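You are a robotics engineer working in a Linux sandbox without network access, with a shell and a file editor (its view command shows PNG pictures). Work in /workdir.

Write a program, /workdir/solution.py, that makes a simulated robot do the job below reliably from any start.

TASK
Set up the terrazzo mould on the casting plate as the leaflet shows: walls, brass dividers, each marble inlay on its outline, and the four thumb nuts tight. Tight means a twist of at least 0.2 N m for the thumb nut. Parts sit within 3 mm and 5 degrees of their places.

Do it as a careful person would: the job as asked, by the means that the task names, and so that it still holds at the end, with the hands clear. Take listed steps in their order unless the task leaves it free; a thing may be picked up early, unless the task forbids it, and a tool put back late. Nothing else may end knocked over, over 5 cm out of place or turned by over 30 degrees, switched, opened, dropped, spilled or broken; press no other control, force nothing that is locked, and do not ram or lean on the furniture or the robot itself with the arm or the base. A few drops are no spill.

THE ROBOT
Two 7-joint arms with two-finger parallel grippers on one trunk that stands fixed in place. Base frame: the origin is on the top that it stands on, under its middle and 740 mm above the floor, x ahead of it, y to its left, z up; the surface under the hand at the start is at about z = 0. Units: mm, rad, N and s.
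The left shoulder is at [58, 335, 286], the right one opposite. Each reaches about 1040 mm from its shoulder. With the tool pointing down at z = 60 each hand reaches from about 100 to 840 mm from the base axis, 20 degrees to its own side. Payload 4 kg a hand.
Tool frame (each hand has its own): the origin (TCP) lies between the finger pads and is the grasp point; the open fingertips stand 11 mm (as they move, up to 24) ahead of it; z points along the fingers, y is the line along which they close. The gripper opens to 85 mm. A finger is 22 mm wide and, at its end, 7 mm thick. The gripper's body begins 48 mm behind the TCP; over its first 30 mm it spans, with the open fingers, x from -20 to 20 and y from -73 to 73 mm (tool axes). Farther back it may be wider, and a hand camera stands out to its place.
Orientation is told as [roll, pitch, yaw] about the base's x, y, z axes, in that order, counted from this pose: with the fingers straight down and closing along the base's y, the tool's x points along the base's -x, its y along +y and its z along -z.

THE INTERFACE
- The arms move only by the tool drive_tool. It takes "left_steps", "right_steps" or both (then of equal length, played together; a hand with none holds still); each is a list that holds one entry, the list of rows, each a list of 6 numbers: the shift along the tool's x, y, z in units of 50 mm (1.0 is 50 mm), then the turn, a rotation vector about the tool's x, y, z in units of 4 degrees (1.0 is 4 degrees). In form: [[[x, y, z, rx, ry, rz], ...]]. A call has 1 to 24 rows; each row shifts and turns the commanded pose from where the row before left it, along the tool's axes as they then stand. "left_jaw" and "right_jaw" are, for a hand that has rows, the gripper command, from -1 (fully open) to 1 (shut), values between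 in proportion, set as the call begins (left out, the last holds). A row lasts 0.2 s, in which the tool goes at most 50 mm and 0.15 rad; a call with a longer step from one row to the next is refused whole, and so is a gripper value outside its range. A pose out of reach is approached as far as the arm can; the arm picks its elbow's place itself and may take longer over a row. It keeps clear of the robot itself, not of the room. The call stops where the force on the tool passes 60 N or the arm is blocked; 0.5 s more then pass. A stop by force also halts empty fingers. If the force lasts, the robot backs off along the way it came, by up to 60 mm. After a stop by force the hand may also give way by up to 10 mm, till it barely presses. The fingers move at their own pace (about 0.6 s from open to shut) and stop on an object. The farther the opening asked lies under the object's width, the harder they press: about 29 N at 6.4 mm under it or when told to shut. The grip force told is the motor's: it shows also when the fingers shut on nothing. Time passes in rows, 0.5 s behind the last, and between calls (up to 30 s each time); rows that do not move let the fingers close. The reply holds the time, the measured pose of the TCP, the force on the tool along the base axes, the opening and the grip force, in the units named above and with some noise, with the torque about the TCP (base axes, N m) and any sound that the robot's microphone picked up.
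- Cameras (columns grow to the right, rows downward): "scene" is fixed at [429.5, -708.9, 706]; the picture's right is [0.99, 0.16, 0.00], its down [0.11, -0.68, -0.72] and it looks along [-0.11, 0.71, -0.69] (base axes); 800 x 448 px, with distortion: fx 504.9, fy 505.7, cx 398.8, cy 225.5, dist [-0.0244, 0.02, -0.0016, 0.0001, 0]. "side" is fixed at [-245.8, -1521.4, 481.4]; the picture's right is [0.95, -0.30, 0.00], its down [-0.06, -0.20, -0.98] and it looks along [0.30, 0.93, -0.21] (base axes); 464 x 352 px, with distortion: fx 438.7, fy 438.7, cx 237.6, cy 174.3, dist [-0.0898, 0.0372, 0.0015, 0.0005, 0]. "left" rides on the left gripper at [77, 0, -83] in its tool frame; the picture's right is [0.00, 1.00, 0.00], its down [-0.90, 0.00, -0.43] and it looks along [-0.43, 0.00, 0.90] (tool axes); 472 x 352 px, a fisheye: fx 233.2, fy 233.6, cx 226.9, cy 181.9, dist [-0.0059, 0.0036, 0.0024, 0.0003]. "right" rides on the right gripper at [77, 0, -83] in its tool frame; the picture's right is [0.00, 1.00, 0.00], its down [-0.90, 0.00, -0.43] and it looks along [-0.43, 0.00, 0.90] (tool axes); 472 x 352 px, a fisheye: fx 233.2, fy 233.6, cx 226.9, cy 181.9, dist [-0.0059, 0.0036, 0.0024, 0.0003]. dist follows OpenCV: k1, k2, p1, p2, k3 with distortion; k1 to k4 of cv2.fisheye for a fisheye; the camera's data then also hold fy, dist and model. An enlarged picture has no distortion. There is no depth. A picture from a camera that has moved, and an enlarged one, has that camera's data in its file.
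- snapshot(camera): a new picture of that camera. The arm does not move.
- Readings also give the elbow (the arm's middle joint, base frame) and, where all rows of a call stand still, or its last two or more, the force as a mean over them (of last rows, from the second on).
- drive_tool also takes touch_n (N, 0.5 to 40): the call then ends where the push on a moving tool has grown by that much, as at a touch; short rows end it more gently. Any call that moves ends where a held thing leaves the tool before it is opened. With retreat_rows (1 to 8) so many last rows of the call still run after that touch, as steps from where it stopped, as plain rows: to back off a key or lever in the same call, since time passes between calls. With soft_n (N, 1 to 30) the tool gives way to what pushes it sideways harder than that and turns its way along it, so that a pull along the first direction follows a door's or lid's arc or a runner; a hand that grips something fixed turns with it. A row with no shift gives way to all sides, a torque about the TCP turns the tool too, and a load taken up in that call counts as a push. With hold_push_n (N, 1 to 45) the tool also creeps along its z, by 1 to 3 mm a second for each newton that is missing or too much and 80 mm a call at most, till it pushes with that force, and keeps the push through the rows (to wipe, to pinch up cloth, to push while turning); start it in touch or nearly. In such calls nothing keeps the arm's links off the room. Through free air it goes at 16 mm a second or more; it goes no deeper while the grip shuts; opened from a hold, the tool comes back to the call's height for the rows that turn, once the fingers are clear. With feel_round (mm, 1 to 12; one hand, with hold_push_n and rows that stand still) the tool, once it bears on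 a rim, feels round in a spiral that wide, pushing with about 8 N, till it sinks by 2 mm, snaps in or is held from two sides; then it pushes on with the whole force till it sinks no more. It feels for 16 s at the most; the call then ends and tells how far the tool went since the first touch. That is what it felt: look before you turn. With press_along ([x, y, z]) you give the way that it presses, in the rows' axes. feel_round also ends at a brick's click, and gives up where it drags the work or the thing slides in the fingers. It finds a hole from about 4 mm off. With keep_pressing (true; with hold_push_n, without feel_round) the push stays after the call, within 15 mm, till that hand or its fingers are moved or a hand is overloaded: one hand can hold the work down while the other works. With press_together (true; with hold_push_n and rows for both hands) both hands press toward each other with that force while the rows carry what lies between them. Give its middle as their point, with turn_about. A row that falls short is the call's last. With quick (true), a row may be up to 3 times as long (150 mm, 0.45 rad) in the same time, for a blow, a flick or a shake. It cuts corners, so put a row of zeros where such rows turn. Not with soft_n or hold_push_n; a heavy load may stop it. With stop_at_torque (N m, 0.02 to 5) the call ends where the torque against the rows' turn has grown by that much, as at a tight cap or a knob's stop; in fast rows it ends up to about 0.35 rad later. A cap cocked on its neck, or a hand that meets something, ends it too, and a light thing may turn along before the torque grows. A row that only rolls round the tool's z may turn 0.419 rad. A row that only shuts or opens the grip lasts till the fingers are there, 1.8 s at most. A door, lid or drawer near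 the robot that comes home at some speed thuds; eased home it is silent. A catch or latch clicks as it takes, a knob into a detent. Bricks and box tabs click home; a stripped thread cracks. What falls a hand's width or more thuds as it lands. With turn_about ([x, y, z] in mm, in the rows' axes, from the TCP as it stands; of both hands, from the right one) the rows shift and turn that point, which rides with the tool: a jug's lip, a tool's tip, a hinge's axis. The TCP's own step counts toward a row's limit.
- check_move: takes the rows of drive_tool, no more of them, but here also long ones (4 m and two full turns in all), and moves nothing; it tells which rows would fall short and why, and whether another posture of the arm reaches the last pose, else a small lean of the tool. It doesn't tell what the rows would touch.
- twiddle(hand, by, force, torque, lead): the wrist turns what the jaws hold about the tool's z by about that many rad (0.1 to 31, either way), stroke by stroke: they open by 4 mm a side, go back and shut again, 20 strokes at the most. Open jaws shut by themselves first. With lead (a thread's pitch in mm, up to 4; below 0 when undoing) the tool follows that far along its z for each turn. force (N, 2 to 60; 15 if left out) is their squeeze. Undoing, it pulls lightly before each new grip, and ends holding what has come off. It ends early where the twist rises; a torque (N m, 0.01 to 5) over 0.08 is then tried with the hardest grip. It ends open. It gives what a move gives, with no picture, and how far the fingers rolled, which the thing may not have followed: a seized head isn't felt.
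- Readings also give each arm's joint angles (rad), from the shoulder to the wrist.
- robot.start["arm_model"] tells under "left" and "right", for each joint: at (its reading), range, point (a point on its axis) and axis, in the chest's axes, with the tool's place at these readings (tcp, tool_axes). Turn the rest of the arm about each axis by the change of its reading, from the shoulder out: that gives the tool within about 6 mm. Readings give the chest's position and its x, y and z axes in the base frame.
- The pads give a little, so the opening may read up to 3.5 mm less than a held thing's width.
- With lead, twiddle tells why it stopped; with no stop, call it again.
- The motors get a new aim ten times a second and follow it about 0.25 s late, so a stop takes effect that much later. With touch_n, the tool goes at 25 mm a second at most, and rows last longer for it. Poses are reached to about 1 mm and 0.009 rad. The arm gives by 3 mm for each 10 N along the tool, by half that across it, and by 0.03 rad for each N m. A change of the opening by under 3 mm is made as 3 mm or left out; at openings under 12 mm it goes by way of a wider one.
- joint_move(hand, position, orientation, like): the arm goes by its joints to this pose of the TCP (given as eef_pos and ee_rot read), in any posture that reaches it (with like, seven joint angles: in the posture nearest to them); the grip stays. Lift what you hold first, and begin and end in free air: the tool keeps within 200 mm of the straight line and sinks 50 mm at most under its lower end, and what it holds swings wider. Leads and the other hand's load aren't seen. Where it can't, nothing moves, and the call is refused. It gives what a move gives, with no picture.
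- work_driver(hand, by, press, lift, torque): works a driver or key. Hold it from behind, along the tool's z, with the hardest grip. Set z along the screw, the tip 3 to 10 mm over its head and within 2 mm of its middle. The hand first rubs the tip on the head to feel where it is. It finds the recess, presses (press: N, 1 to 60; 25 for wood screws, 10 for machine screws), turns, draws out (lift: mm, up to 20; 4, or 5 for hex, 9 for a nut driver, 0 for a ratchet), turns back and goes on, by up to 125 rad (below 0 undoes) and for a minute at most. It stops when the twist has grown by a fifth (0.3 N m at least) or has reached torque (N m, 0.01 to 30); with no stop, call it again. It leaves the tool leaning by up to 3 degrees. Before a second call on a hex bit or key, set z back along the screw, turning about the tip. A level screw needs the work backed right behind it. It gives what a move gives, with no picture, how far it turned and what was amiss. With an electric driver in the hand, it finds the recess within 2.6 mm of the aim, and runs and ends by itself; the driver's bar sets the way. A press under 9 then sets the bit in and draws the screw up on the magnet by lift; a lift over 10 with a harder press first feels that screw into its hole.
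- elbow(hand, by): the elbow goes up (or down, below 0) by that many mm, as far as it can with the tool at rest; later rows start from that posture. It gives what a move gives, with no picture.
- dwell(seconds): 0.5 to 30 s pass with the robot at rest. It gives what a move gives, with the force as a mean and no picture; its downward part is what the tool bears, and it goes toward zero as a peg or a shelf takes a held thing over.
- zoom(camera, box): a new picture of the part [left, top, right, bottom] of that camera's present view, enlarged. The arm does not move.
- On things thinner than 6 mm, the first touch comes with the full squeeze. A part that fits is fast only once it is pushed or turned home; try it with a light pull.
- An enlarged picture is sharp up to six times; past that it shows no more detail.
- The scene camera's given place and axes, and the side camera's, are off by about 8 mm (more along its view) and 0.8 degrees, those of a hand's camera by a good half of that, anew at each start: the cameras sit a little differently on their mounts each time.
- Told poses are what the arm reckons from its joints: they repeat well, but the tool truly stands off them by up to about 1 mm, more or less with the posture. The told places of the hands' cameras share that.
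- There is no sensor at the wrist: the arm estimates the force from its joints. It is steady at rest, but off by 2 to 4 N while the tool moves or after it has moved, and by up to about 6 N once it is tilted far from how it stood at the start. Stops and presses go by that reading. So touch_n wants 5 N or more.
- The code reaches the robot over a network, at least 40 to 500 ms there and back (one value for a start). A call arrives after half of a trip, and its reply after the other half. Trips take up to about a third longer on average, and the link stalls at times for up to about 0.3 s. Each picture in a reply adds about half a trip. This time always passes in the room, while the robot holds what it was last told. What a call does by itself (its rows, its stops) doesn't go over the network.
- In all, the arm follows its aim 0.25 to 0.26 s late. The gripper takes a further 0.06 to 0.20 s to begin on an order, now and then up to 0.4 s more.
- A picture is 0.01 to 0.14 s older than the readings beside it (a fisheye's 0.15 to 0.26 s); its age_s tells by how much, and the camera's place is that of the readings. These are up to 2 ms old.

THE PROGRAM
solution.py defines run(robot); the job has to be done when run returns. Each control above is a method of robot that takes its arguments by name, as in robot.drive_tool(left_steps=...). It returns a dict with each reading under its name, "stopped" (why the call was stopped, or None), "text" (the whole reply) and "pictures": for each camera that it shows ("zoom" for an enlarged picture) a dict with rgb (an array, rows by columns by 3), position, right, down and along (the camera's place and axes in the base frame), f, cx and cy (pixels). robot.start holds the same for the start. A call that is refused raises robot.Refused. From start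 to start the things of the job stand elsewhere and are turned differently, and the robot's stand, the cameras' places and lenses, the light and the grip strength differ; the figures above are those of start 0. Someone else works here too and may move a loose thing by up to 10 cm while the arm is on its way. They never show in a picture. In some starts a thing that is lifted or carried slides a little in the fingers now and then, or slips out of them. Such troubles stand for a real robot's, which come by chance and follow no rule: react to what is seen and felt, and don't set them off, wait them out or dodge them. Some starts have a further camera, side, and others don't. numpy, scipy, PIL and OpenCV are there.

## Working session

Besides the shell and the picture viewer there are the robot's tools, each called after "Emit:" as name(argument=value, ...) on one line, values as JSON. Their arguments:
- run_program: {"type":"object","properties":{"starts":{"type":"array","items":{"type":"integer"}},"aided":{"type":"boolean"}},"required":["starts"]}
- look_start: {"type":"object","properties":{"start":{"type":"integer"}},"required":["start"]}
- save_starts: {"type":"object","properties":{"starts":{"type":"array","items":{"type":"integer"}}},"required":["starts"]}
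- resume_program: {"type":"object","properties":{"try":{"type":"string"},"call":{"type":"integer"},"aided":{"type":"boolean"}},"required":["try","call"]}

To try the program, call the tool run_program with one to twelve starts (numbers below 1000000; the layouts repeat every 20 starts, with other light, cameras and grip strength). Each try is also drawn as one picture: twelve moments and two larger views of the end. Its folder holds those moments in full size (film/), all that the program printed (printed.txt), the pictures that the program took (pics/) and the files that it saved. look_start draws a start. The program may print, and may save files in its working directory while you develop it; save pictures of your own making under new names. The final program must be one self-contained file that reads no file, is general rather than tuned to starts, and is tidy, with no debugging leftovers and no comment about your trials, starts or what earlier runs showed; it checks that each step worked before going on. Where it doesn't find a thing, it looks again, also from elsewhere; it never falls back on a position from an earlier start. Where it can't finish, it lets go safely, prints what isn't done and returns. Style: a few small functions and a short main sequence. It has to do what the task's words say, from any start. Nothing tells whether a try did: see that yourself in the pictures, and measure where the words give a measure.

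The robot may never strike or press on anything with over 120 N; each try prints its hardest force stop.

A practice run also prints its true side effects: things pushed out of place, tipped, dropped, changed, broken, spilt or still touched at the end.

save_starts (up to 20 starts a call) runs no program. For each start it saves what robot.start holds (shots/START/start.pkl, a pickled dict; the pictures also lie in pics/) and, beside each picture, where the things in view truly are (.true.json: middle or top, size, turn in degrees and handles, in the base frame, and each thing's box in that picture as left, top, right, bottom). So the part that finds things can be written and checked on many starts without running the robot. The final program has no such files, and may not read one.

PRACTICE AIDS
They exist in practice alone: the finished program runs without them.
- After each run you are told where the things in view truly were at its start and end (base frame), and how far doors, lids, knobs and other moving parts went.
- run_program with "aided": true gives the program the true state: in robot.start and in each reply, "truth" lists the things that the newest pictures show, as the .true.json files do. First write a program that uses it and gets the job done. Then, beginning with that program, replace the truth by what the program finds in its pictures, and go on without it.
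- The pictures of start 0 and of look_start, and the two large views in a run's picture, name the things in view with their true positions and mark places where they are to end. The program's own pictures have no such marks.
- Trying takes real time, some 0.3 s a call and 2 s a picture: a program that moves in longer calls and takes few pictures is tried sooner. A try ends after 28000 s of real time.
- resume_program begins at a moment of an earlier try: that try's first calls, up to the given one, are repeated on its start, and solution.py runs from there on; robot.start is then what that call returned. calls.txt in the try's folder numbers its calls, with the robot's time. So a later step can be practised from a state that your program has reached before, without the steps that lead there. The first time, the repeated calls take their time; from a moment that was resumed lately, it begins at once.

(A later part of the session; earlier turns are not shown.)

```bash
cd /workdir && cat src/7_bench.py src/8_job.py dev_tail.py off.py
```

```text
# ---------------------------------------------------------------- keeping track of the bench

class Bench:
    """The arms, and what is known of the things round them."""

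    def __init__(self, robot):
        readings = dict(robot.start)
        self.arms = [Arm(robot, name, readings) for name in ("left", "right")]
        self.plate = None
        self.furniture, self.loose, self.placed = [], [], []

    def solids(self, but=None):
        things = [thing for thing in self.furniture + self.loose + self.placed if thing is not but]
        return [TABLE, *TRUNK, *(arm.column for arm in self.arms), *solids_of(things)]

    def missing(self, kind):
        return kind.count - sum(thing.kind is kind for thing in self.loose + self.placed)

    def park(self, arm):
        if norm(between(arm.pose, arm.rest)[:3]) > 15:
            arm.travel(arm.rest, self.solids(), lowest=150 if self.furniture else HIGH)

    def make_way_for(self, arm):
        for other in self.arms:
            if other is not arm:
                self.park(other)

    def visit(self, arm, pose):
        self.make_way_for(arm)
        arm.travel(pose, self.solids(), lowest=0 if self.furniture else HIGH)

    def take_stock(self, views):
        for kind in PARTS:
            if self.missing(kind) > 0:
                self.loose += find(views, kind, self.missing(kind), self.solids())

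    def review(self, views):
        """Corrects the loose things that these views show, and forgets those that are gone."""
        for thing in list(self.loose):
            solids = self.solids(but=thing)
            if np.any([view.sees(apply(thing.pose, thing.kind.top), solids) for view in views], 0).mean() > 0.55:
                seen = examine(views, thing.kind, thing.pose, [8, 8, 0, 0, 0, 8 / thing.kind.half[0]], solids)
                thing.pose, thing.score = seen.pose, seen.score
                if seen.score < SURE * 0.8:
                    self.loose.remove(thing)

    def mould(self):
        """The plate with its walls and dividers, as one thing to look for."""
        parts = [Thing(thing.kind, inverse(self.plate) @ thing.pose) for thing in self.placed]
        edges = [moved_edges(part.pose, part.kind.edges) for part in parts if part.kind.symmetry in (1, 2)]
        return Kind("mould", "white", PLATE.outline, 0, 2, 1, np.vstack([PLATE.edges, *edges]), core=solids_of(parts))

    def sight_plate(self, views, solids=()):
        """The plate's pose as these views have it."""
        seen = fit(views, self.mould(), self.plate, [3, 3, 1.5, 0, 0, 0.012], solids)
        if seen.score < 0.3:
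            raise Trouble("the plate isn't seen")
        return seen.pose


def station(arm, x, y, spin=None, height=HIGH):
    return frame(x, arm.side * y, height, arm.side * (PI / 2 if spin is None else spin)) @ DOWN


def look_round(bench):
    """Looks the bench over, learns the cameras on the plate's outlines and notes where things stand."""
    views = []
    for arm in bench.arms:
        for x, y in ((380, 480), (340, 240), (400, 0)):
            bench.visit(arm, station(arm, x, y))
            views += arm.wide_views()
    guess = find_plate(views)
    if guess is None:
        raise Trouble("the casting plate isn't found")
    poses = [learn_camera(bench, arm, guess) for arm in bench.arms[::-1]]
    bench.plate = poses[0] @ motion(between(*poses) / 2)
    bench.furniture = [Thing(PLATE, bench.plate)]
    bench.furniture += find_furniture(views, bench.plate, bench.solids())
    bench.take_stock(views)


def learn_camera(bench, arm, plate):
    bearing, views = arm.polar(plate @ DOWN)[1], []
    marks = apply(plate, grid([-110, 110], [-50, 50], [0]))
    for spin, height, ahead in ((2.3, 200, -60), (1.5, 120, -20), (0.8, 200, 20), (-0.8, 200, 20), (-1.5, 120, -20), (-2.3, 200, -60)):
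        pose = frame(*plate[:2, 3], height, bearing + spin) @ frame(ahead) @ DOWN
        bench.make_way_for(arm)
        arm.travel(pose, bench.solids(), lowest=0 if views else HIGH)
        arm.move(pose)
        views.append(arm.view_of(marks))
    pose = calibrate(arm.camera, views, plate)
    if pose is None:
        raise Trouble("the plate's outlines aren't seen")
    return pose


def look_for(bench, kind, near=None):
    """Looks from one place after another, first from over `near`, till a missing thing of the kind is found."""
    stops = [(arm, station(arm, x, y, spin)) for spin in (0.3, -1.2) for arm in bench.arms
             for x, y in ((330, 110), (560, 330), (330, 560), (480, 60))]
    if near is not None:
        above = [(arm, frame(*near[:2], 220, spin) @ frame(x) @ DOWN) for x in (0, 80, 160) for arm in bench.arms
                 for spin in np.arange(8) * PI / 4]
        above = [(arm, pose) for arm, pose in above if arm.strain(pose) < 2 and clearance(apply(pose, hand_points(85)), bench.solids()) > 20]
        above.sort(key=lambda stop: norm(stop[1][:2, 3] - near[:2]) + norm(between(stop[0].pose, stop[1]) * [1, 1, 1, 0, 0, 30]) / 3)
        stops = above[:1] + above[4:5] + stops
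    wanted = bench.missing(kind)
    for arm, pose in stops:
        if arm.strain(pose) < np.inf and arm.route(pose, bench.solids()):
            bench.visit(arm, pose)
            arm.open_to(85)
            views = arm.wide_views()
            bench.take_stock(views)
            if bench.missing(kind) < wanted:
                return
    raise Trouble(f"a {kind.name} isn't found")


# ---------------------------------------------------------------- taking and setting

TOUCH = 7.0                      # N; the least push that the arm tells from its own noise


def surroundings(thing, margin):
    half = thing.kind.half
    return apply(thing.pose, grid(*np.outer(half + (margin, margin, 0), (-1, 1))) + (0, 0, half[2]))


def choose(bench, things, target):
    """The best plan for any of the things that an arm has a clear way to."""
    plans = [(plan, thing) for thing in things
             for plan in itertools.islice(plans_for(bench.arms, thing, target, bench.solids(but=thing)), 24)]
    plans.sort(key=lambda pair: pair[0].cost + min(0.8, norm(between(pair[0].arm.pose, pair[0].hover) / [400, 400, 400, 3, 3, 3])))
    for plan, thing in plans:
        bench.make_way_for(plan.arm)
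        route = plan.arm.route(plan.hover, bench.solids())
        if route and plan.arm.reaches(route + [plan.grasp]):
            return plan, thing, route
    raise Trouble(f"no way to take a {things[0].kind.name}")


def approach(bench, kind, target):
    """Brings a hand over a loose thing of the kind and has a close look at it."""
    things, looked, last_seen = [], None, None
    for _ in range(6):
        if not things:
            if not any(thing.kind is kind for thing in bench.loose) or last_seen is not None:
                look_for(bench, kind, last_seen)
            things = [thing for thing in bench.loose if thing.kind is kind]
        plan, thing, route = choose(bench, things, target)
        if looked is plan.arm and norm(between(plan.arm.pose, plan.hover) / [20, 20, 20, 0.3, 0.3, 0.6]) < 1:
            return plan, thing
        plan.arm.open_to(max(plan.opening, 50))
        plan.arm.follow(route)
        plan.arm.move(plan.hover)
        last_seen = thing.pose[:3, 3]
        bench.review([plan.arm.view_of(surroundings(thing, 22))])
        things, looked = ([thing], plan.arm) if thing in bench.loose else ([], None)
    raise Trouble(f"the {kind.name} doesn't stay put")


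def pick(bench, plan, thing):
    arm, kind = plan.arm, thing.kind
    arm.open_to(plan.opening)
    near = frame(*plan.way * (38 + thing.pose[2, 3] - apply(plan.grasp, [0, 0, tip_reach(plan.opening)])[2]) / plan.way[2]) @ plan.grasp
    arm.move(near)
    arm.settle(near)
    if arm.line(plan.grasp, step=3, touch_n=TOUCH) and norm(between(arm.pose, plan.grasp)[:3]) > 2:
        arm.move(plan.hover)
        raise Trouble(f"the fingers met something on the way to the {kind.name}")
    arm.settle(plan.grasp)
    arm.open_to(0)
    if not -4.5 < arm.gap - width_of(kind) < 2:
        arm.open_to(plan.opening)
        arm.move(plan.hover)
        raise Trouble(f"the fingers missed the {kind.name}")
    bench.loose.remove(thing)
    arm.load = Thing(kind, inverse(plan.grip) @ motion(between(arm.pose @ inverse(plan.grip), plan.thing.pose) * [1, 0, 1, 0, 1, 0]))
    arm.move(near, step=8)


def sight(bench, arm, target):
    """Notes how the load lies in the hand; gives the pose of its target as the same picture has it."""
    kind, pose = arm.load.kind, arm.pose @ arm.load.pose
    views = [arm.view_of(np.vstack([apply(pose, kind.top * [1.25, 1, 1]), apply(target, grid([-45, 45], [-45, 45], [0]))]))]
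    thing = fit(views, kind.gripped, pose, [2.5, 1.5, 1.5, 0, 0.01, 0.015], bench.solids())
    if thing.score < 0.35:
        raise Trouble(f"the {kind.name} isn't seen in the hand")
    arm.load.pose = inverse(arm.pose) @ thing.pose
    return bench.sight_plate(views, thing.solids) @ inverse(bench.plate) @ target


def entry_height(kind):
    """How far over its place a thing first meets the mould."""
    return {SIDE_WALL: STUD, NUT: STUD - SIDE_WALL.height}.get(kind, SIDE_WALL.height)


def aim(bench, arm, target, height):
    """Brings the load to that height over the target, by sight; gives the target as seen."""
    arm.move(arm.holding(raised(target, height + 17)))
    arm.move(arm.holding(raised(sight(bench, arm, target), height)))
    seen = sight(bench, arm, target)
    arm.settle(arm.holding(raised(seen, height)))
    return seen


def height_over(arm, target):
    return (inverse(target) @ arm.pose @ arm.load.pose)[2, 3]


def set_in(bench, arm, target):
    kind, entry = arm.load.kind, entry_height(arm.load.kind)
    for nudge in ((0, 0), (1.5, 0), (-1.5, 0), (0, 1.2), (0, -1.2)):
        seen = aim(bench, arm, target, entry + 4) @ frame(*nudge)
        arm.settle(arm.holding(raised(seen, entry + 4)))
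        if not arm.line(arm.holding(raised(seen, entry - 8)), step=2, touch_n=TOUCH):
            sight(bench, arm, target)
            arm.line(arm.holding(raised(seen, -5)), step=2, touch_n=TOUCH)
            sight(bench, arm, target)
            if height_over(arm, seen) < 2.5:
                return seen
        arm.move(raised(arm.pose, entry + 8 - height_over(arm, seen)), step=4)
    raise Trouble(f"the {kind.name} doesn't go in")


def let_go(arm, gap):
    arm.load = None
    arm.open_to(gap)
    start = arm.pose
    arm.drive([raised(start, height) for height in (3, 6, 10, 15, 20, 30, 45, 55, 55)])


def set_down(bench, arm, spot):
    kind, end = arm.load.kind, arm.holding(spot)
    arm.travel(raised(end, 40), bench.solids())
    arm.move(raised(end, 12))
    arm.line(raised(end, -8), step=2, touch_n=TOUCH)
    bench.loose.append(Thing(kind, spot))
    let_go(arm, release_gap(kind) + 10)


def inspect(bench, arm, kind, target):
    views = [arm.view_of(surroundings(Thing(kind, target), 35))]
    seen = bench.sight_plate(views, Thing(kind, target).solids) @ inverse(bench.plate) @ target
    return fit(views, kind.gripped, seen, [4, 4, 1.5, 0, 0.01, 0.02 + 1 / kind.half[0]], bench.solids())


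def screw_on(bench, arm, target):
    entry = entry_height(NUT)
    seen = aim(bench, arm, target, entry + 4)
    arm.line(arm.holding(raised(seen, entry - 8)), step=1.5, touch_n=TOUCH)
    sight(bench, arm, target)
    for _ in range(5):
        reply = arm.call("twiddle", hand=arm.name, by=31, force=15, torque=0.35, lead=1.25)
        if reply["stopped"]:
            break


def put(bench, kind, place):
    target = bench.plate @ place
    for _ in range(4):
        plan, thing = approach(bench, kind, target)
        pick(bench, plan, thing)
        arm = plan.arm
        if plan.target is None:
            set_down(bench, arm, free_spot(bench.arms, arm, kind, plan.grip, target, bench.solids()))
            continue
        arm.travel(arm.holding(raised(plan.target, entry_height(kind) + 21)), bench.solids())
        if kind is NUT:
            screw_on(bench, arm, plan.target)
        else:
            set_in(bench, arm, plan.target)
        let_go(arm, release_gap(kind))
        inspect(bench, arm, kind, plan.target)
        bench.placed.append(Thing(kind, plan.target))
        return


def run(robot):
    bench = Bench(robot)
    look_round(bench)
    for step in STEPS:
        for kind, place in step:
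            put(bench, kind, place)
    for arm in bench.arms:
        bench.park(arm)


# ======== dev only
import sys as _sys, time as _time, pickle as _pickle, traceback as _tb
np.set_printoptions(precision=2, suppress=True, linewidth=200)
_S = {'n': 0, 'pic': 0, 'bench': None, 'views': []}
def _pp(T): return np.r_[T[:3, 3], np.degrees(Rotation.from_matrix(T[:3, :3]).as_euler('xyz'))].round(1).tolist()
def _tw(a, b): t = between(a, b); return np.r_[t[:3], np.degrees(t[3:])].round(1).tolist()
def _log(*a): print(*a, file=_S['log'], flush=True)
class _Robot:
    def __init__(s, r): s.r = r; s.start = r.start; s.Refused = r.Refused
    def __getattr__(s, name):
        def f(**k):
            r = getattr(s.r, name)(**k); _S['n'] += 1
            hand = k.get('hand') or k.get('camera') or [x.split('_')[0] for x in k if x.endswith('_steps')][0]
            o = {a: (round(b, 2) if isinstance(b, float) else b) for a, b in k.items() if not a.endswith('_steps') and a not in ('hand', 'camera')}
            if name == 'check_move':
                if 'fall short' in r['text']: _log('     #%d check' % _S['n'], r['text'][:300])
            elif name == 'zoom': _S['pic'] += 1; _S['truth'] = r.get('truth')
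            else:
                rows = k.get(hand + '_steps', [[]])[0]
                _log('     #%d %s %s%d' % (_S['n'], hand[0], '' if name == 'drive_tool' else name, len(rows)), o or '', 't%.0f' % r['time'], r[hand + '_eef_pos'], 'F', r[hand + '_contact_force'], 'g', r[hand + '_finger_gap'], ('T', r[hand + '_torque'], r['text'].split('time')[0][:300]) if name == 'twiddle' else '',
                     ('STOP ' + str(r['stopped']).replace('the force on the tool changed by as much as was asked', 'touch').split('; the commanded pose')[0][8:]) if r['stopped'] else '', {a: b for a, b in r.items() if not a.startswith(('left_', 'right_', 'chest')) and 'joints allow' not in a and 'stopped in' not in a and a not in ('text', 'stopped', 'time', 'pictures', 'truth')} or '')
            return r
        return f
def _wrap(name, before=None, after=None, owner=None):
    f = getattr(owner, name) if owner else globals()[name]
    def g(*a, **k):
        if before: before(*a, **k)
        try: r = f(*a, **k)
        except Trouble as t: _log('  TROUBLE in', name, ':', t); raise
        if after: after(r, *a, **k)
        return r
    setattr(owner, name, g) if owner else globals().__setitem__(name, g)
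def _show(p):
    g = p.grip; tip = apply(g, [0, 0, tip_reach(width_of(p.thing.kind))])
    return '%s c%.1f off%.0f d%.0f p%.0f r%.0f o%.0f %s' % (p.arm.name, p.cost, tip[0], p.thing.kind.height - tip[2], np.degrees(np.arcsin(g[2, 0])), np.degrees(np.arcsin(g[2, 1])), p.opening, 'RELAY' if p.target is None else '')
def _saw(v, arm, box):
    v.number = _S['n']
    with open('views.pkl', 'ab') as f:
        _pickle.dump(dict(n=_S['n'], jpg=cv2.imencode('.png', v.raw)[1], f=v.focal, c=v.centre, truth=_S.get('truth'), hand=arm.name, tcp=arm.pose, gap=arm.gap), f)
_vi = View.__init__
def _vinit(s, picture, *a): _vi(s, picture, *a); s.raw = picture['rgb']
View.__init__ = _vinit
def _true(t):
    tr = _S.get('truth') or []
    tr = tr.get('things', []) if isinstance(tr, dict) else tr
    c = apply(t.pose, [0, 0, t.kind.half[2]]); near = [x for x in tr if 'centre' in x and x['name'].split()[0] in t.kind.name]
    if not near: return ''
    x = min(near, key=lambda x: norm(c - x['centre'])); d = (x['centre'] - c) @ t.pose[:3, :3]
    return 'TRUE %s yaw %.0f tilt %s' % (d.round(1).tolist(), wrap(x.get('yaw', 0) - np.degrees(heading(t.pose)), 360 / (t.kind.symmetry or 360)), x.get('tilt'))
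def _fitted(t, views, kind, guess, slack, solids=()):
    if _S['bench'].furniture and len(views) <= 3 and not _S.get('quiet'):
        _log('    fit', [v.number for v in views], kind.name, '%.2f' % t.score, _pp(t.pose), 'd', _tw(guess, t.pose), _true(t))
        with open('fits.pkl', 'ab') as f: _pickle.dump(dict(views=[v.number for v in views], kind=kind.name, guess=guess, slack=slack, pose=t.pose, score=t.score, solids=[(s.pose, s.half, s.corner) for s in solids]), f)
def _state(b): return dict(n=_S['n'], plate=b.plate, cams={a.name: (a.camera.mount, a.camera.balance) for a in b.arms}, **{k: [(t.kind.name, t.pose) for t in getattr(b, k)] for k in ('furniture', 'loose', 'placed')})
def _dump(b):
    with open('states.pkl', 'ab') as f: _pickle.dump(_state(b), f)
def _restore(b, st):
    K = {k.name: k for k in PARTS + [PLATE, RACK, JAR, LEAFLET, BACK]}; b.plate = st['plate']; _S['n'] = st['n']
    for a in b.arms: a.camera.mount, a.camera.balance = st['cams'][a.name]
    for k in ('furniture', 'loose', 'placed'): setattr(b, k, [Thing(K[n], p) for n, p in st[k]])
_wrap('__init__', after=lambda r, b, robot: _S.update(bench=b), owner=Bench)
_wrap('view', after=_saw, owner=Arm)
_wrap('fit', after=_fitted)
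_wrap('find', lambda *a: _S.update(quiet=True), lambda r, v, kind, n, s: (_S.update(quiet=False), _log('  find', kind.name, n, [(round(float(t.score), 2), _pp(t.pose)[:3] + _pp(t.pose)[5:]) for t in r])))
_wrap('look_for', lambda b, kind, near=None: _log(' LOOK_FOR', kind.name, near))
_wrap('choose', after=lambda r, *a: _log('  plan', _show(r[0]), _pp(r[1].pose)))
_wrap('put', lambda b, kind, place, *a: (_dump(b), _log('PUT', kind.name, _pp(place), 'call', _S['n'], 'real %.0f' % (_time.time() - _S['t0']))))
for _n in ('pick', 'set_in', 'set_down', 'approach', 'screw_on', 'inspect', 'aim'): _wrap(_n, lambda *a, _n=_n, **k: _log('  ' + _n))
_wrap('settle', after=lambda r, arm, goal: _log('    settled', _tw(arm.pose, goal)), owner=Arm)
_run = run
def run(robot):
    _S['log'] = open('log.txt', 'w'); _S['t0'] = _time.time()
    try: globals().get('_main', _run)(_Robot(robot))
    except Trouble as t: _log('GAVE UP', t)
    except Exception: _log(_tb.format_exc()); print(_tb.format_exc()[-120:])
    _dump(_S['bench']); _log('END real %.0f cpu %.0f calls %d pics %d' % (_time.time() - _S['t0'], _time.process_time(), _S['n'], _S['pic']))
import glob,pickle,time,json,sys
exec(''.join(open(f).read() for f in sorted(glob.glob('/workdir/src/[1-9]_*.py'))))
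from u import grid as mosaic
np.set_printoptions(precision=3,suppress=True,linewidth=170)
def draw(view,things,solids=(),scale=1):
    im=np.clip(view.rgb,0,255).astype(np.uint8)[...,::-1].copy()
    if scale!=1: im=cv2.resize(im,None,fx=scale,fy=scale,interpolation=cv2.INTER_CUBIC)
    for t in things:
        tr=traces_of([view],t.kind,t.pose,solids)
        if not tr: continue
        tr=tr[0]
        w,c=tr.peaks(); s=(c*(abs(w)<1.2)).max(1)
        for p,k in zip((tr.pixels+.5)*scale-.5,s): cv2.circle(im,tuple(np.round(p).astype(int)),0 if scale<1.5 else 1,(0,255,0) if k>.5 else (255,0,255),-1)
    return im
def views_of(pics,cams): return [View(p,cams[p['hand']],p['tcp'],85) for p in pics]
MOUNT=frame(77,0,-83); MOUNT[:3,:3]=np.array([[0,1,0],[-np.cos(.4446),0,-np.sin(.4446)],[-np.sin(.4446),0,np.cos(.4446)]]).T
def pp(T): return np.r_[T[:3,3],np.degrees(Rotation.from_matrix(T[:3,:3]).as_euler('xyz'))]
def load(i):
    f=sorted(glob.glob('/workdir/runs/009_*/D.pkl'))[i]; d=pickle.load(open(f,'rb')); c,P=pickle.load(open('/workdir/cal.pkl','rb'))[i]
    cams={h:Camera(MOUNT@c[h][0],c[h][1]) for h in c}
    return d,cams,views_of(d['survey'],cams),P
def rect(v,pose,xs,ys,s,step=10):
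    us=np.arange(*xs,1/s); vs=np.arange(ys[1],ys[0],-1/s)
    X=apply(pose,np.stack(np.broadcast_arrays(us[None],vs[:,None],0),-1))
    im=np.clip(v.sample(v.pixels(X)),0,255).astype(np.uint8)[...,::-1].copy()
    for x in range(int(np.ceil(xs[0]/step))*step,int(xs[1]),step):
        c=int(round((x-xs[0])*s))
        if x%(2*step)==0: cv2.putText(im,str(x),(c-8,12),0,.35,(255,0,0))
        for y in range(int(np.ceil(ys[0]/step))*step,int(ys[1]),step):
            r=int(round((ys[1]-y)*s)); cv2.circle(im,(c,r),1,(255,0,0),-1)
            if y%(2*step)==0: cv2.putText(im,str(y),(1,r+4),0,.35,(255,0,0))
    return im
class FakeRobot:
    def __init__(s,i=0): s.start=pickle.load(open(f'/workdir/shots/{i}/start.pkl','rb'))
def fake_arms(i=0):
    r=FakeRobot(i); R=dict(r.start); return [Arm(r,n,R) for n in ('left','right')]
def show(p):
    g=p.grip; pitch=np.degrees(np.arcsin(g[2,0])); roll=np.degrees(np.arcsin(g[2,1])); tip=apply(g,[0,0,tip_reach(width_of(p.thing.kind))])
    return '%s c%.1f off%.0f d%.0f p%.0f r%.0f o%.0f %s'%(p.arm.name[0],p.cost,tip[0],p.thing.kind.height-tip[2],pitch,roll,p.opening-width_of(p.thing.kind),'RELAY' if p.target is None else '')
def stream(fn):
    out=[]
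    with open(fn,'rb') as f:
        while True:
            try: out.append(pickle.load(f))
            except EOFError: return out
KINDS={k.name:k for k in PARTS+[PLATE,RACK,JAR,LEAFLET,BACK]}
class Run:
    def __init__(s,tag):
        s.dir=glob.glob('/workdir/runs/'+tag.replace('_','_start'))[0]; s.raw={v['n']:v for v in stream(s.dir+'/views.pkl')}; s.states=stream(s.dir+'/states.pkl')
        try: s.fits=stream(s.dir+'/fits.pkl')
        except FileNotFoundError: s.fits=[]
        s.cams={h:Camera(*c) for h,c in s.states[-1]['cams'].items()}
    def view(s,n):
        r=s.raw[n]
        v=View(dict(rgb=cv2.imdecode(r['jpg'],1),f=r['f'],cx=r['c'][0],cy=r['c'][1]),s.cams[r['hand']],r['tcp'],r['gap']); v.truth=r.get('truth')
        v.tcp,v.n,v.gap,v.arm=r['tcp'],n,r['gap'],r['hand']; return v
    def bench(s,n):
        st=[x for x in s.states if x['n']<=n][-1]; b=Bench(FakeRobot()); b.plate=st['plate']
        for a in b.arms: a.camera=s.cams[a.name]
        for k in ('furniture','loose','placed'): setattr(b,k,[Thing(KINDS[n],p) for n,p in st[k]])
        return b
    def overlay(s,n,scale=1):
        v=s.view(n); F=[f for f in s.fits if n in f['views']]; im=None
        base=np.clip(v.rgb,0,255).astype(np.uint8)[...,::-1]; im=cv2.resize(base,None,fx=scale,fy=scale,interpolation=cv2.INTER_CUBIC)
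        for f in F:
            if any(g['kind']==f['kind'] and g['score']>f['score'] and norm(g['pose'][:3,3]-f['pose'][:3,3])<10 for g in F): continue
            k=KINDS.get(f['kind']) or s.bench(n).mould()
            if k in PARTS and f['slack'][2]>0: k=k.gripped
            for tr in traces_of([v],k,f['pose'],[Solid(*x) for x in f['solids']]):
                w,c=tr.peaks(); q=(c*(abs(w)<1.2)).max(1)
                for p,g in zip((tr.pixels+.5)*scale-.5,q): cv2.circle(im,tuple(np.round(p).astype(int)),0 if scale<1.5 else 1,(0,255,0) if g>.5 else (255,0,255),-1)
        cv2.putText(im,str(n),(4,16),0,.6,(0,0,255),2); return im
```

```bash
cd /workdir; cat t13.py sl.py mv.py ov.py; ls runs; ls runs/012_start1* 
```

```text
from off import *
def carries(run):
  for d in sorted(glob.glob('runs/%s_start*'%run)):
    try: r=Run(run+'_'+d.split('start')[1])
    except Exception as e: continue
    last=-99
    for f in r.fits:
        if f['kind'] in KINDS and f['slack'][0]==2.5:
            n=f['views'][0]; first=n-last>9; last=n
            if first: yield d.split('start')[1],r,f,r.view(n),KINDS[f['kind']]
if __name__=='__main__':
  rows={}
  for s,r,f,v,k in carries('012'):
    g=f['guess']; sol=[Solid(*x) for x in f['solids']]
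    a=fit([v],k.gripped,g,[2,1.5,0,0,0,.015],sol); b=fit([v],k.gripped,g@frame(z=-2.5),[1.5,1.5,6,0,.12 if k.symmetry in (1,2) else 0,.015],sol)
    c=apply(g,[0,0,k.half[2]]); near=[x for x in v.truth if x['name'].split()[0] in k.name]
    T=''
    if near:
        x=min(near,key=lambda x:norm(c-x['centre'])); T='true %5.1f %5.1f t%d'%(*((x['centre']-c)@g[:3,:3])[[0,2]],x['tilt'])
    d=lambda t:'%.2f x%5.1f z%5.1f p%5.1f'%(t.score,*((apply(t.pose,[0,0,k.half[2]])-c)@g[:3,:3])[[0,2]],np.degrees(between(g,t.pose)[4]))
    rows.setdefault(k.name,[]).append('%s %3d %s | %s | %s'%(s,v.n,d(a)[:11],d(b),T))
  for k,L in rows.items():
    print(k); L+=['']
    for a,b in zip(L[::2],L[1::2]): print('%-68s   %s'%(a,b))
from off import *
for d in sorted(glob.glob('runs/%s_start*'%sys.argv[1])):
    try: r=Run(sys.argv[1]+'_'+d.split('start')[1])
    except Exception as e: continue
    last=None; out=[]; cnt=0
    for f in r.fits:
        if f['kind'] in KINDS and f['slack'][0]==2.5:
            v=r.raw[f['views'][0]]; k=KINDS[f['kind']]; tr=v['truth']
            if not tr: continue
            c=apply(f['guess'],[0,0,k.half[2]]); near=[x for x in tr if x['name'].split()[0] in k.name]
            if not near: continue
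            x=min(near,key=lambda x:norm(c-x['centre']))
            t=apply(inverse(v['tcp']),x['centre']); first=last is None or v['n']-last[0]>9
            ref=apply(inverse(v['tcp']),c) if first else last[1]; cnt+=first
            if norm((t-ref)[[0,2]])>2 or x['tilt']>1: out.append('   %d %s %s d%s tilt%s gap%.1f score%.2f'%(v['n'],k.name[:9],'carry' if first else 'later',(t-ref).round(1),x['tilt'],v['gap'],f['score']))
            last=(v['n'],t)
    print(d,cnt,'carries'); print('\n'.join(out[:14]))
from off import *
for d in sorted(glob.glob('runs/%s_start*'%sys.argv[1])):
    r=Run(sys.argv[1]+'_'+d.split('start')[1]); known=[]; seen_at={}
    n0=r.states[0]['n']
    for n,v in r.raw.items():
        for x in v['truth'] or []:
            c=np.array(x['centre'])
            if c[2]>20: continue
            if not any(x['name']==k and norm(c-p)<3 for k,p in known):
                if n>n0: print(d[-7:],n,x['name'],c,'yaw',x['yaw'],'tilt',x['tilt'],'tcp',v['tcp'][:3,3].round(0),'old',[p.tolist() for k,p in known if k==x['name'] and norm(c-p)<102][:2])
                known.append((x['name'],c))
from off import *
import os
if os.path.exists('v/a.png'): os.remove('v/a.png')
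r=Run(sys.argv[1]); ns=[min(r.raw,key=lambda k:abs(k-int(n))) for n in sys.argv[2:]]; c=min(len(ns),2 if len(ns)<=4 else 3 if len(ns)<=6 else 4)
cv2.imwrite('v/a.png',mosaic([r.overlay(n,{1:1.8,2:1.5,3:1.1,4:.85}[c]) for n in ns],c))
002_start0
003_start0
004_start0
005_start0
006_start0
007_start0
008_start0
009_start21
009_start22
009_start27
009_start30
009_start35
009_start36
010_start0
010_start2
011_start0
011_start2
012_start0
012_start1
012_start2
012_start3
012_start4
012_start5
012_start6
012_start7
012_start8
012_start9
calls.txt
film
film.png
fits.pkl
log.txt
pics
printed.txt
solution.py
states.pkl
views.pkl
```

View /workdir/start0/pics/000_scene.png

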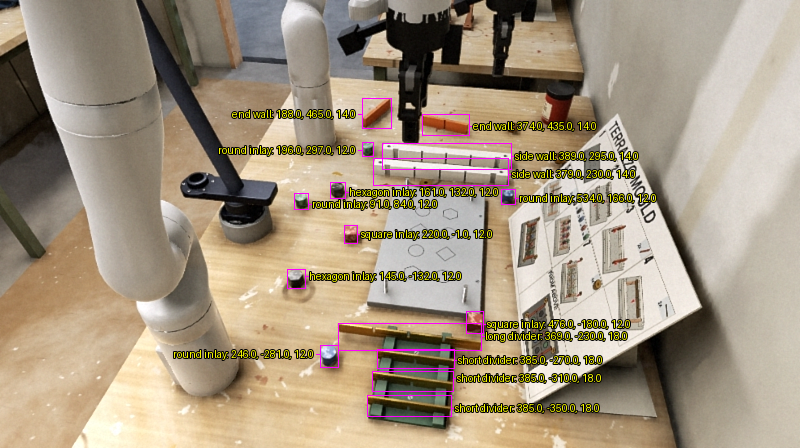

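View /workdir/runs/012_start1/film.png

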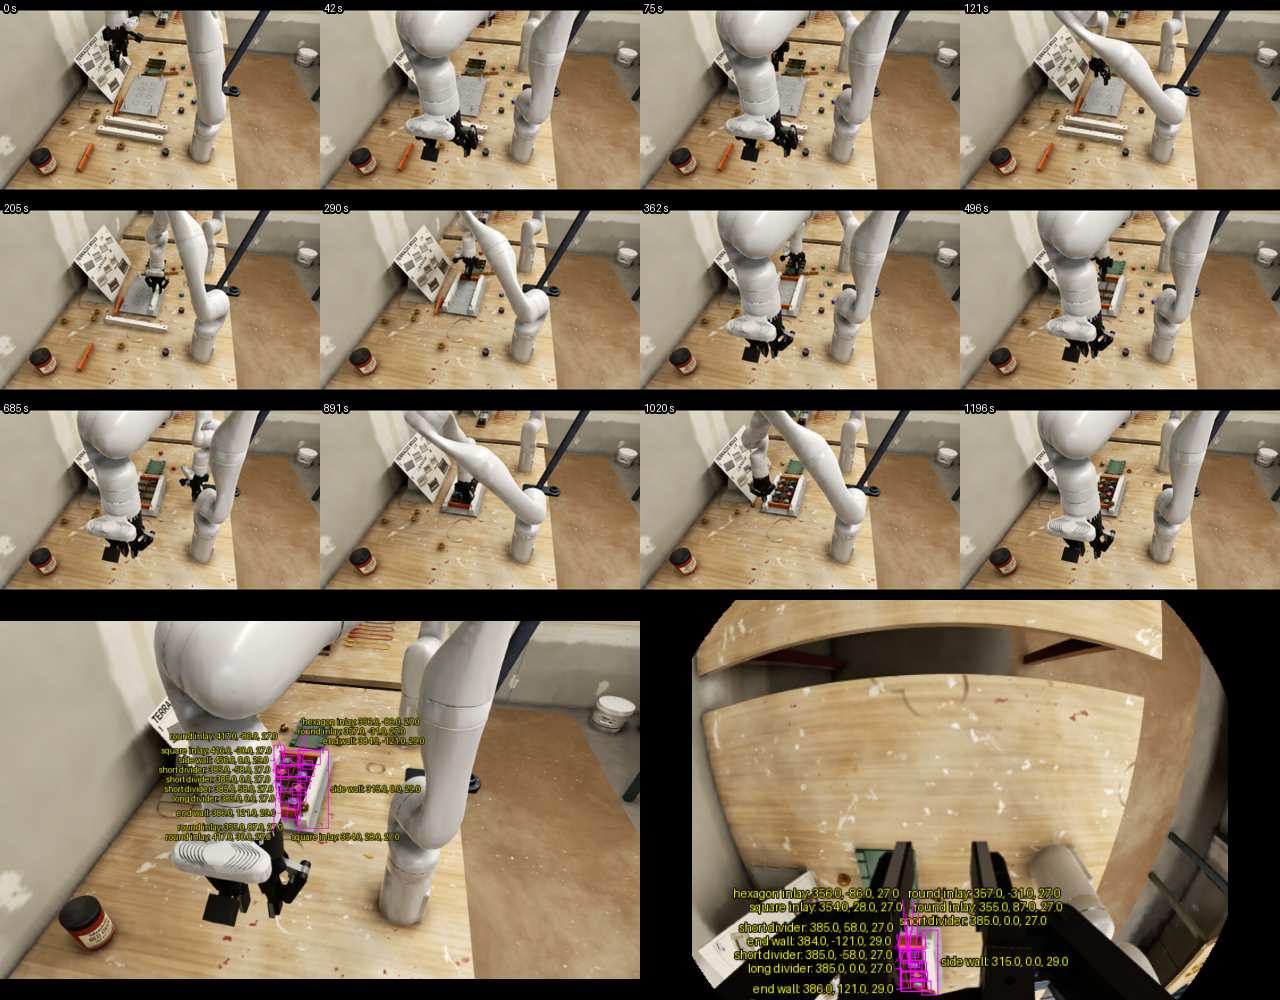

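```bash
cd /workdir && grep -n "PUT" runs/012_start1/log.txt | cut -c1-120; awk '/PUT black/{c++} c==1' runs/012_start1/log.txt | cut -c1-190 | head -70
```

```text
51:PUT side wall [0.0, -70.0, 0.0, 0.0, 0.0, 0.0] call 63 real 290
105:PUT side wall [0.0, 70.0, 0.0, 0.0, 0.0, 180.0] call 96 real 356
147:PUT end wall [121.0, 0.0, 0.0, 0.0, 0.0, 90.0] call 119 real 395
189:PUT end wall [-121.0, 0.0, 0.0, 0.0, 0.0, -90.0] call 145 real 442
236:PUT long divider [0.0, 0.0, 0.0, 0.0, 0.0, 0.0] call 174 real 489
281:PUT short divider [-58.0, 0.0, 0.0, 0.0, 0.0, 90.0] call 200 real 539
327:PUT short divider [0.0, 0.0, 0.0, 0.0, 0.0, 90.0] call 228 real 598
368:PUT short divider [58.0, 0.0, 0.0, 0.0, 0.0, 90.0] call 252 real 652
409:PUT black hexagon inlay [-87.0, 29.0, 0.0, 0.0, 0.0, 0.0] call 277 real 698
453:PUT black hexagon inlay [87.0, -29.0, 0.0, 0.0, 0.0, 180.0] call 306 real 745
518:PUT blue round inlay [-29.0, 29.0, 0.0, 0.0, 0.0, 0.0] call 351 real 815
558:PUT blue round inlay [29.0, -29.0, 0.0, 0.0, 0.0, 180.0] call 376 real 862
600:PUT red square inlay [29.0, 29.0, 0.0, 0.0, 0.0, 45.0] call 403 real 908
641:PUT red square inlay [-29.0, -29.0, 0.0, 0.0, 0.0, -135.0] call 429 real 949
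685:PUT green round inlay [87.0, 29.0, 0.0, 0.0, 0.0, 0.0] call 457 real 1005
728:PUT green round inlay [-87.0, -29.0, 0.0, 0.0, 0.0, 180.0] call 485 real 1057
771:PUT thumb nut [139.0, 70.0, 28.0, 0.0, 0.0, 0.0] call 513 real 1105
809:PUT thumb nut [-139.0, 70.0, 28.0, 0.0, 0.0, 0.0] call 538 real 1163
854:PUT thumb nut [139.0, -70.0, 28.0, 0.0, 0.0, 0.0] call 569 real 1228
896:PUT thumb nut [-139.0, -70.0, 28.0, 0.0, 0.0, 0.0] call 598 real 1301
PUT black hexagon inlay [-87.0, 29.0, 0.0, 0.0, 0.0, 0.0] call 277 real 698
  approach
  plan right c6.9 off0 d6 p0 r0 o41  [168.5, 99.2, -0.0, -0.0, 0.0, 17.3]
     #279 r 1 {'right_jaw': -0.18} t510 [404.0, -57.2, 100.4] F [-0.8, 1.1, 1.1] g 50.0   
     #280 r 10  t513 [168.5, 98.7, 100.8] F [-1.5, -0.3, 2.0] g 50.0   
     #281 r 2  t514 [168.6, 99.8, 101.8] F [-1.8, 0.0, 1.0] g 50.0   
    fit [282] black hexagon inlay 0.73 [166.8, 96.5, 0.0, -0.0, -0.0, 16.0] d [-2.5, -2.1, 0.0, -0.0, -0.0, -1.3] TRUE [0.4, 0.5, -0.0] yaw -1 tilt 0
  plan right c6.9 off0 d6 p0 r0 o41  [166.8, 96.5, 0.0, -0.0, -0.0, 16.0]
  pick
     #284 r 1 {'right_jaw': 0.04} t517 [168.6, 99.7, 101.6] F [-1.9, 0.0, 1.0] g 40.9   
     #285 r 3  t518 [166.6, 95.5, 60.0] F [-0.3, 1.0, 0.1] g 40.9   
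     #286 r 2  t519 [166.6, 97.1, 59.7] F [-0.5, -0.2, -0.6] g 40.9   
     #287 r 2  t521 [166.8, 96.1, 59.8] F [-0.3, -1.0, 0.4] g 40.9   
    settled [0.1, -0.4, -0.3, -0.1, -0.2, -0.2]
     #288 r 7 {'touch_n': 7.0} t523 [167.2, 96.5, 42.0] F [-1.0, -1.0, 1.2] g 40.9   
     #289 r 2  t524 [167.2, 96.7, 42.2] F [-1.0, -1.1, 1.2] g 40.9   
     #290 r 2  t525 [167.2, 96.7, 42.1] F [-1.3, -0.4, 1.0] g 40.9   
    settled [-0.5, 0.1, 0.0, -0.1, -0.2, -0.2]
     #291 r 1 {'right_jaw': 1.0} t527 [167.3, 96.7, 42.1] F [-1.3, -0.7, 1.0] g 26.0   
     #292 r 4  t529 [166.6, 96.5, 59.7] F [-1.2, 0.4, 0.6] g 26.0   
     #293 r 23  t534 [413.1, 87.8, 106.7] F [-0.2, -0.2, 0.7] g 26.0   
  set_in
  aim
     #294 r 2  t535 [413.8, 88.1, 106.7] F [-1.5, -0.1, 0.5] g 26.0   
    fit [295] black hexagon inlay 0.67 [414.6, 85.2, 61.1, -0.1, 0.3, 89.8] d [-2.4, -0.7, -3.5, -0.0, 0.4, -0.6] TRUE [1.7, -0.4, 4.0] yaw 0 tilt 0
    fit [295] mould 0.73 [384.7, -0.7, 13.7, -0.0, -0.0, -90.0] d [0.5, -0.2, -1.3, -0.0, -0.0, -0.0] 
     #296 r 2  t537 [413.5, 88.6, 91.4] F [-0.9, 0.3, 2.2] g 26.0   
    fit [297] black hexagon inlay 0.61 [414.1, 86.0, 45.8, 0.1, -0.2, 90.4] d [0.0, 0.0, 0.1, -0.0, -0.2, 0.6] TRUE [2.1, 0.1, 3.2] yaw -0 tilt 1
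    fit [297] mould 0.73 [384.9, -0.4, 14.1, -0.0, -0.0, -90.0] d [0.3, 0.0, -0.9, -0.0, -0.0, -0.1] 
     #298 r 2  t539 [413.0, 89.5, 90.9] F [-0.8, 0.3, 1.1] g 26.0   
     #299 r 2  t540 [413.1, 89.7, 91.9] F [-0.9, -0.4, 1.0] g 26.0   
    settled [-0.4, 0.2, 0.2, 0.0, -0.2, 0.0]
    settled [-0.4, 0.2, 0.2, 0.0, -0.2, 0.0]
     #300 r 8 {'touch_n': 7.0} t543 [413.0, 88.7, 79.7] F [-1.0, -0.6, 0.8] g 26.0   
    fit [301] black hexagon inlay 0.63 [413.6, 85.9, 33.9, 0.1, -0.2, 89.8] d [-0.1, -0.0, -0.2, 0.0, 0.0, -0.2] TRUE [2.1, -0.4, 4.1] yaw 0 tilt 1
    fit [301] mould 0.72 [384.9, -0.6, 13.9, -0.0, -0.0, -89.9] d [0.5, 0.1, -1.1, -0.0, -0.0, 0.0] 
     #302 r 14 {'touch_n': 7.0} t547 [413.6, 88.4, 57.2] F [-0.3, -0.7, 5.8] g 26.0   
    fit [303] black hexagon inlay 0.57 [414.1, 85.2, 11.0, -0.0, -0.6, 90.0] d [-0.1, 0.2, -0.4, -0.0, -0.9, 0.2] TRUE [2.0, 0.1, 3.9] yaw -0 tilt 0
    fit [303] mould 0.69 [385.4, -0.6, 13.9, -0.0, -0.0, -90.0] d [0.5, 0.6, -1.1, -0.0, -0.0, 0.0] 
     #304 r 1 {'right_jaw': 0.3} t550 [413.5, 88.4, 57.2] F [0.0, 0.2, 1.7] g 30.0   
     #305 r 9  t552 [413.1, 88.7, 110.1] F [-2.3, -0.2, 0.3] g 30.0   
  inspect
    fit [306] mould 0.80 [385.1, -0.5, 13.8, -0.0, 0.0, -90.0] d [0.3, 0.2, -1.2, -0.0, 0.0, 0.0] 
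    fit [306] black hexagon inlay 0.83 [413.5, 86.5, 11.4, 0.0, -1.3, 89.1] d [-0.1, 0.5, -2.4, 0.0, -1.3, -0.9] TRUE [0.8, -0.4, 3.5] yaw 1 tilt 0
```

```bash
cd /workdir && grep -n "fit \[" runs/012_start1/log.txt | grep -E "inlay|nut" | awk '{print $3,$4,$5,$6,$7}' | tr '\n' ';' | cut -c1-2500; python ov.py 012_1 295 306 370 422 
```

```text
[69] black hexagon inlay 0.87;[69] black hexagon inlay 0.91;[69] thumb nut 0.89 [402.8,;[101] thumb nut 0.81 [402.8,;[150] thumb nut 0.72 [590.5,;[150] thumb nut 0.69 [594.0,;[180] green round inlay 0.86;[205] red square inlay 0.70;[234] red square inlay 0.71;[257] red square inlay 0.75;[282] black hexagon inlay 0.73;[295] black hexagon inlay 0.67;[297] black hexagon inlay 0.61;[301] black hexagon inlay 0.63;[303] black hexagon inlay 0.57;[306] black hexagon inlay 0.83;[311] black hexagon inlay 0.75;[328] black hexagon inlay 0.61;[340] black hexagon inlay 0.63;[342] black hexagon inlay 0.65;[346] black hexagon inlay 0.64;[348] black hexagon inlay 0.53;[351] black hexagon inlay 0.84;[356] blue round inlay 0.56;[365] blue round inlay 0.67;[367] blue round inlay 0.72;[371] blue round inlay 0.76;[373] blue round inlay 0.77;[376] blue round inlay 0.95;[381] blue round inlay 0.54;[394] blue round inlay 0.83;[396] blue round inlay 0.82;[398] blue round inlay 0.75;[400] blue round inlay 0.89;[403] blue round inlay 0.91;[408] red square inlay 0.63;[419] red square inlay 0.76;[421] red square inlay 0.75;[424] red square inlay 0.79;[426] red square inlay 0.79;[429] red square inlay 0.93;[437] red square inlay 0.58;[437] green round inlay 0.71;[447] red square inlay 0.75;[449] red square inlay 0.71;[452] red square inlay 0.74;[454] red square inlay 0.71;[457] red square inlay 0.88;[462] green round inlay 0.63;[473] green round inlay 0.68;[475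] green round inlay 0.70;[480] green round inlay 0.72;[482] green round inlay 0.81;[485] green round inlay 0.92;[490] green round inlay 0.61;[502] green round inlay 0.71;[504] green round inlay 0.73;[508] green round inlay 0.70;[510] green round inlay 0.59;[513] green round inlay 0.83;[518] thumb nut 0.72 [401.7,;[529] thumb nut 0.66 [456.2,;[531] thumb nut 0.78 [456.1,;[534] thumb nut 0.82 [456.5,;[538] thumb nut 0.39 [456.9,;[544] thumb nut 0.54 [591.9,;[544] thumb nut 0.53 [595.4,;[560] thumb nut 0.68 [455.5,;[562] thumb nut 0.86 [456.0,;[565] thumb nut 0.86 [456.4,;[569] thumb nut 0.38 [457.9,;[574] thumb nut 0.78 [595.0,;[588] thumb nut 0.74 [315.4,;[590] thumb nut 0.89 [315.0,;[594] thumb nut 0.92 [315.1,;[598] thumb nut 0.36 [316.3,;[604] thumb nut 0.75 [726.1,;[622] thumb nut 0.76 [521.0,;[637] thumb nut 0.70 [315.2,;[639] thumb nut 0.80 [315.2,;[644] thumb nut 0.89 [314.8,;[648] thumb nut 0.27 [313.9,;
```

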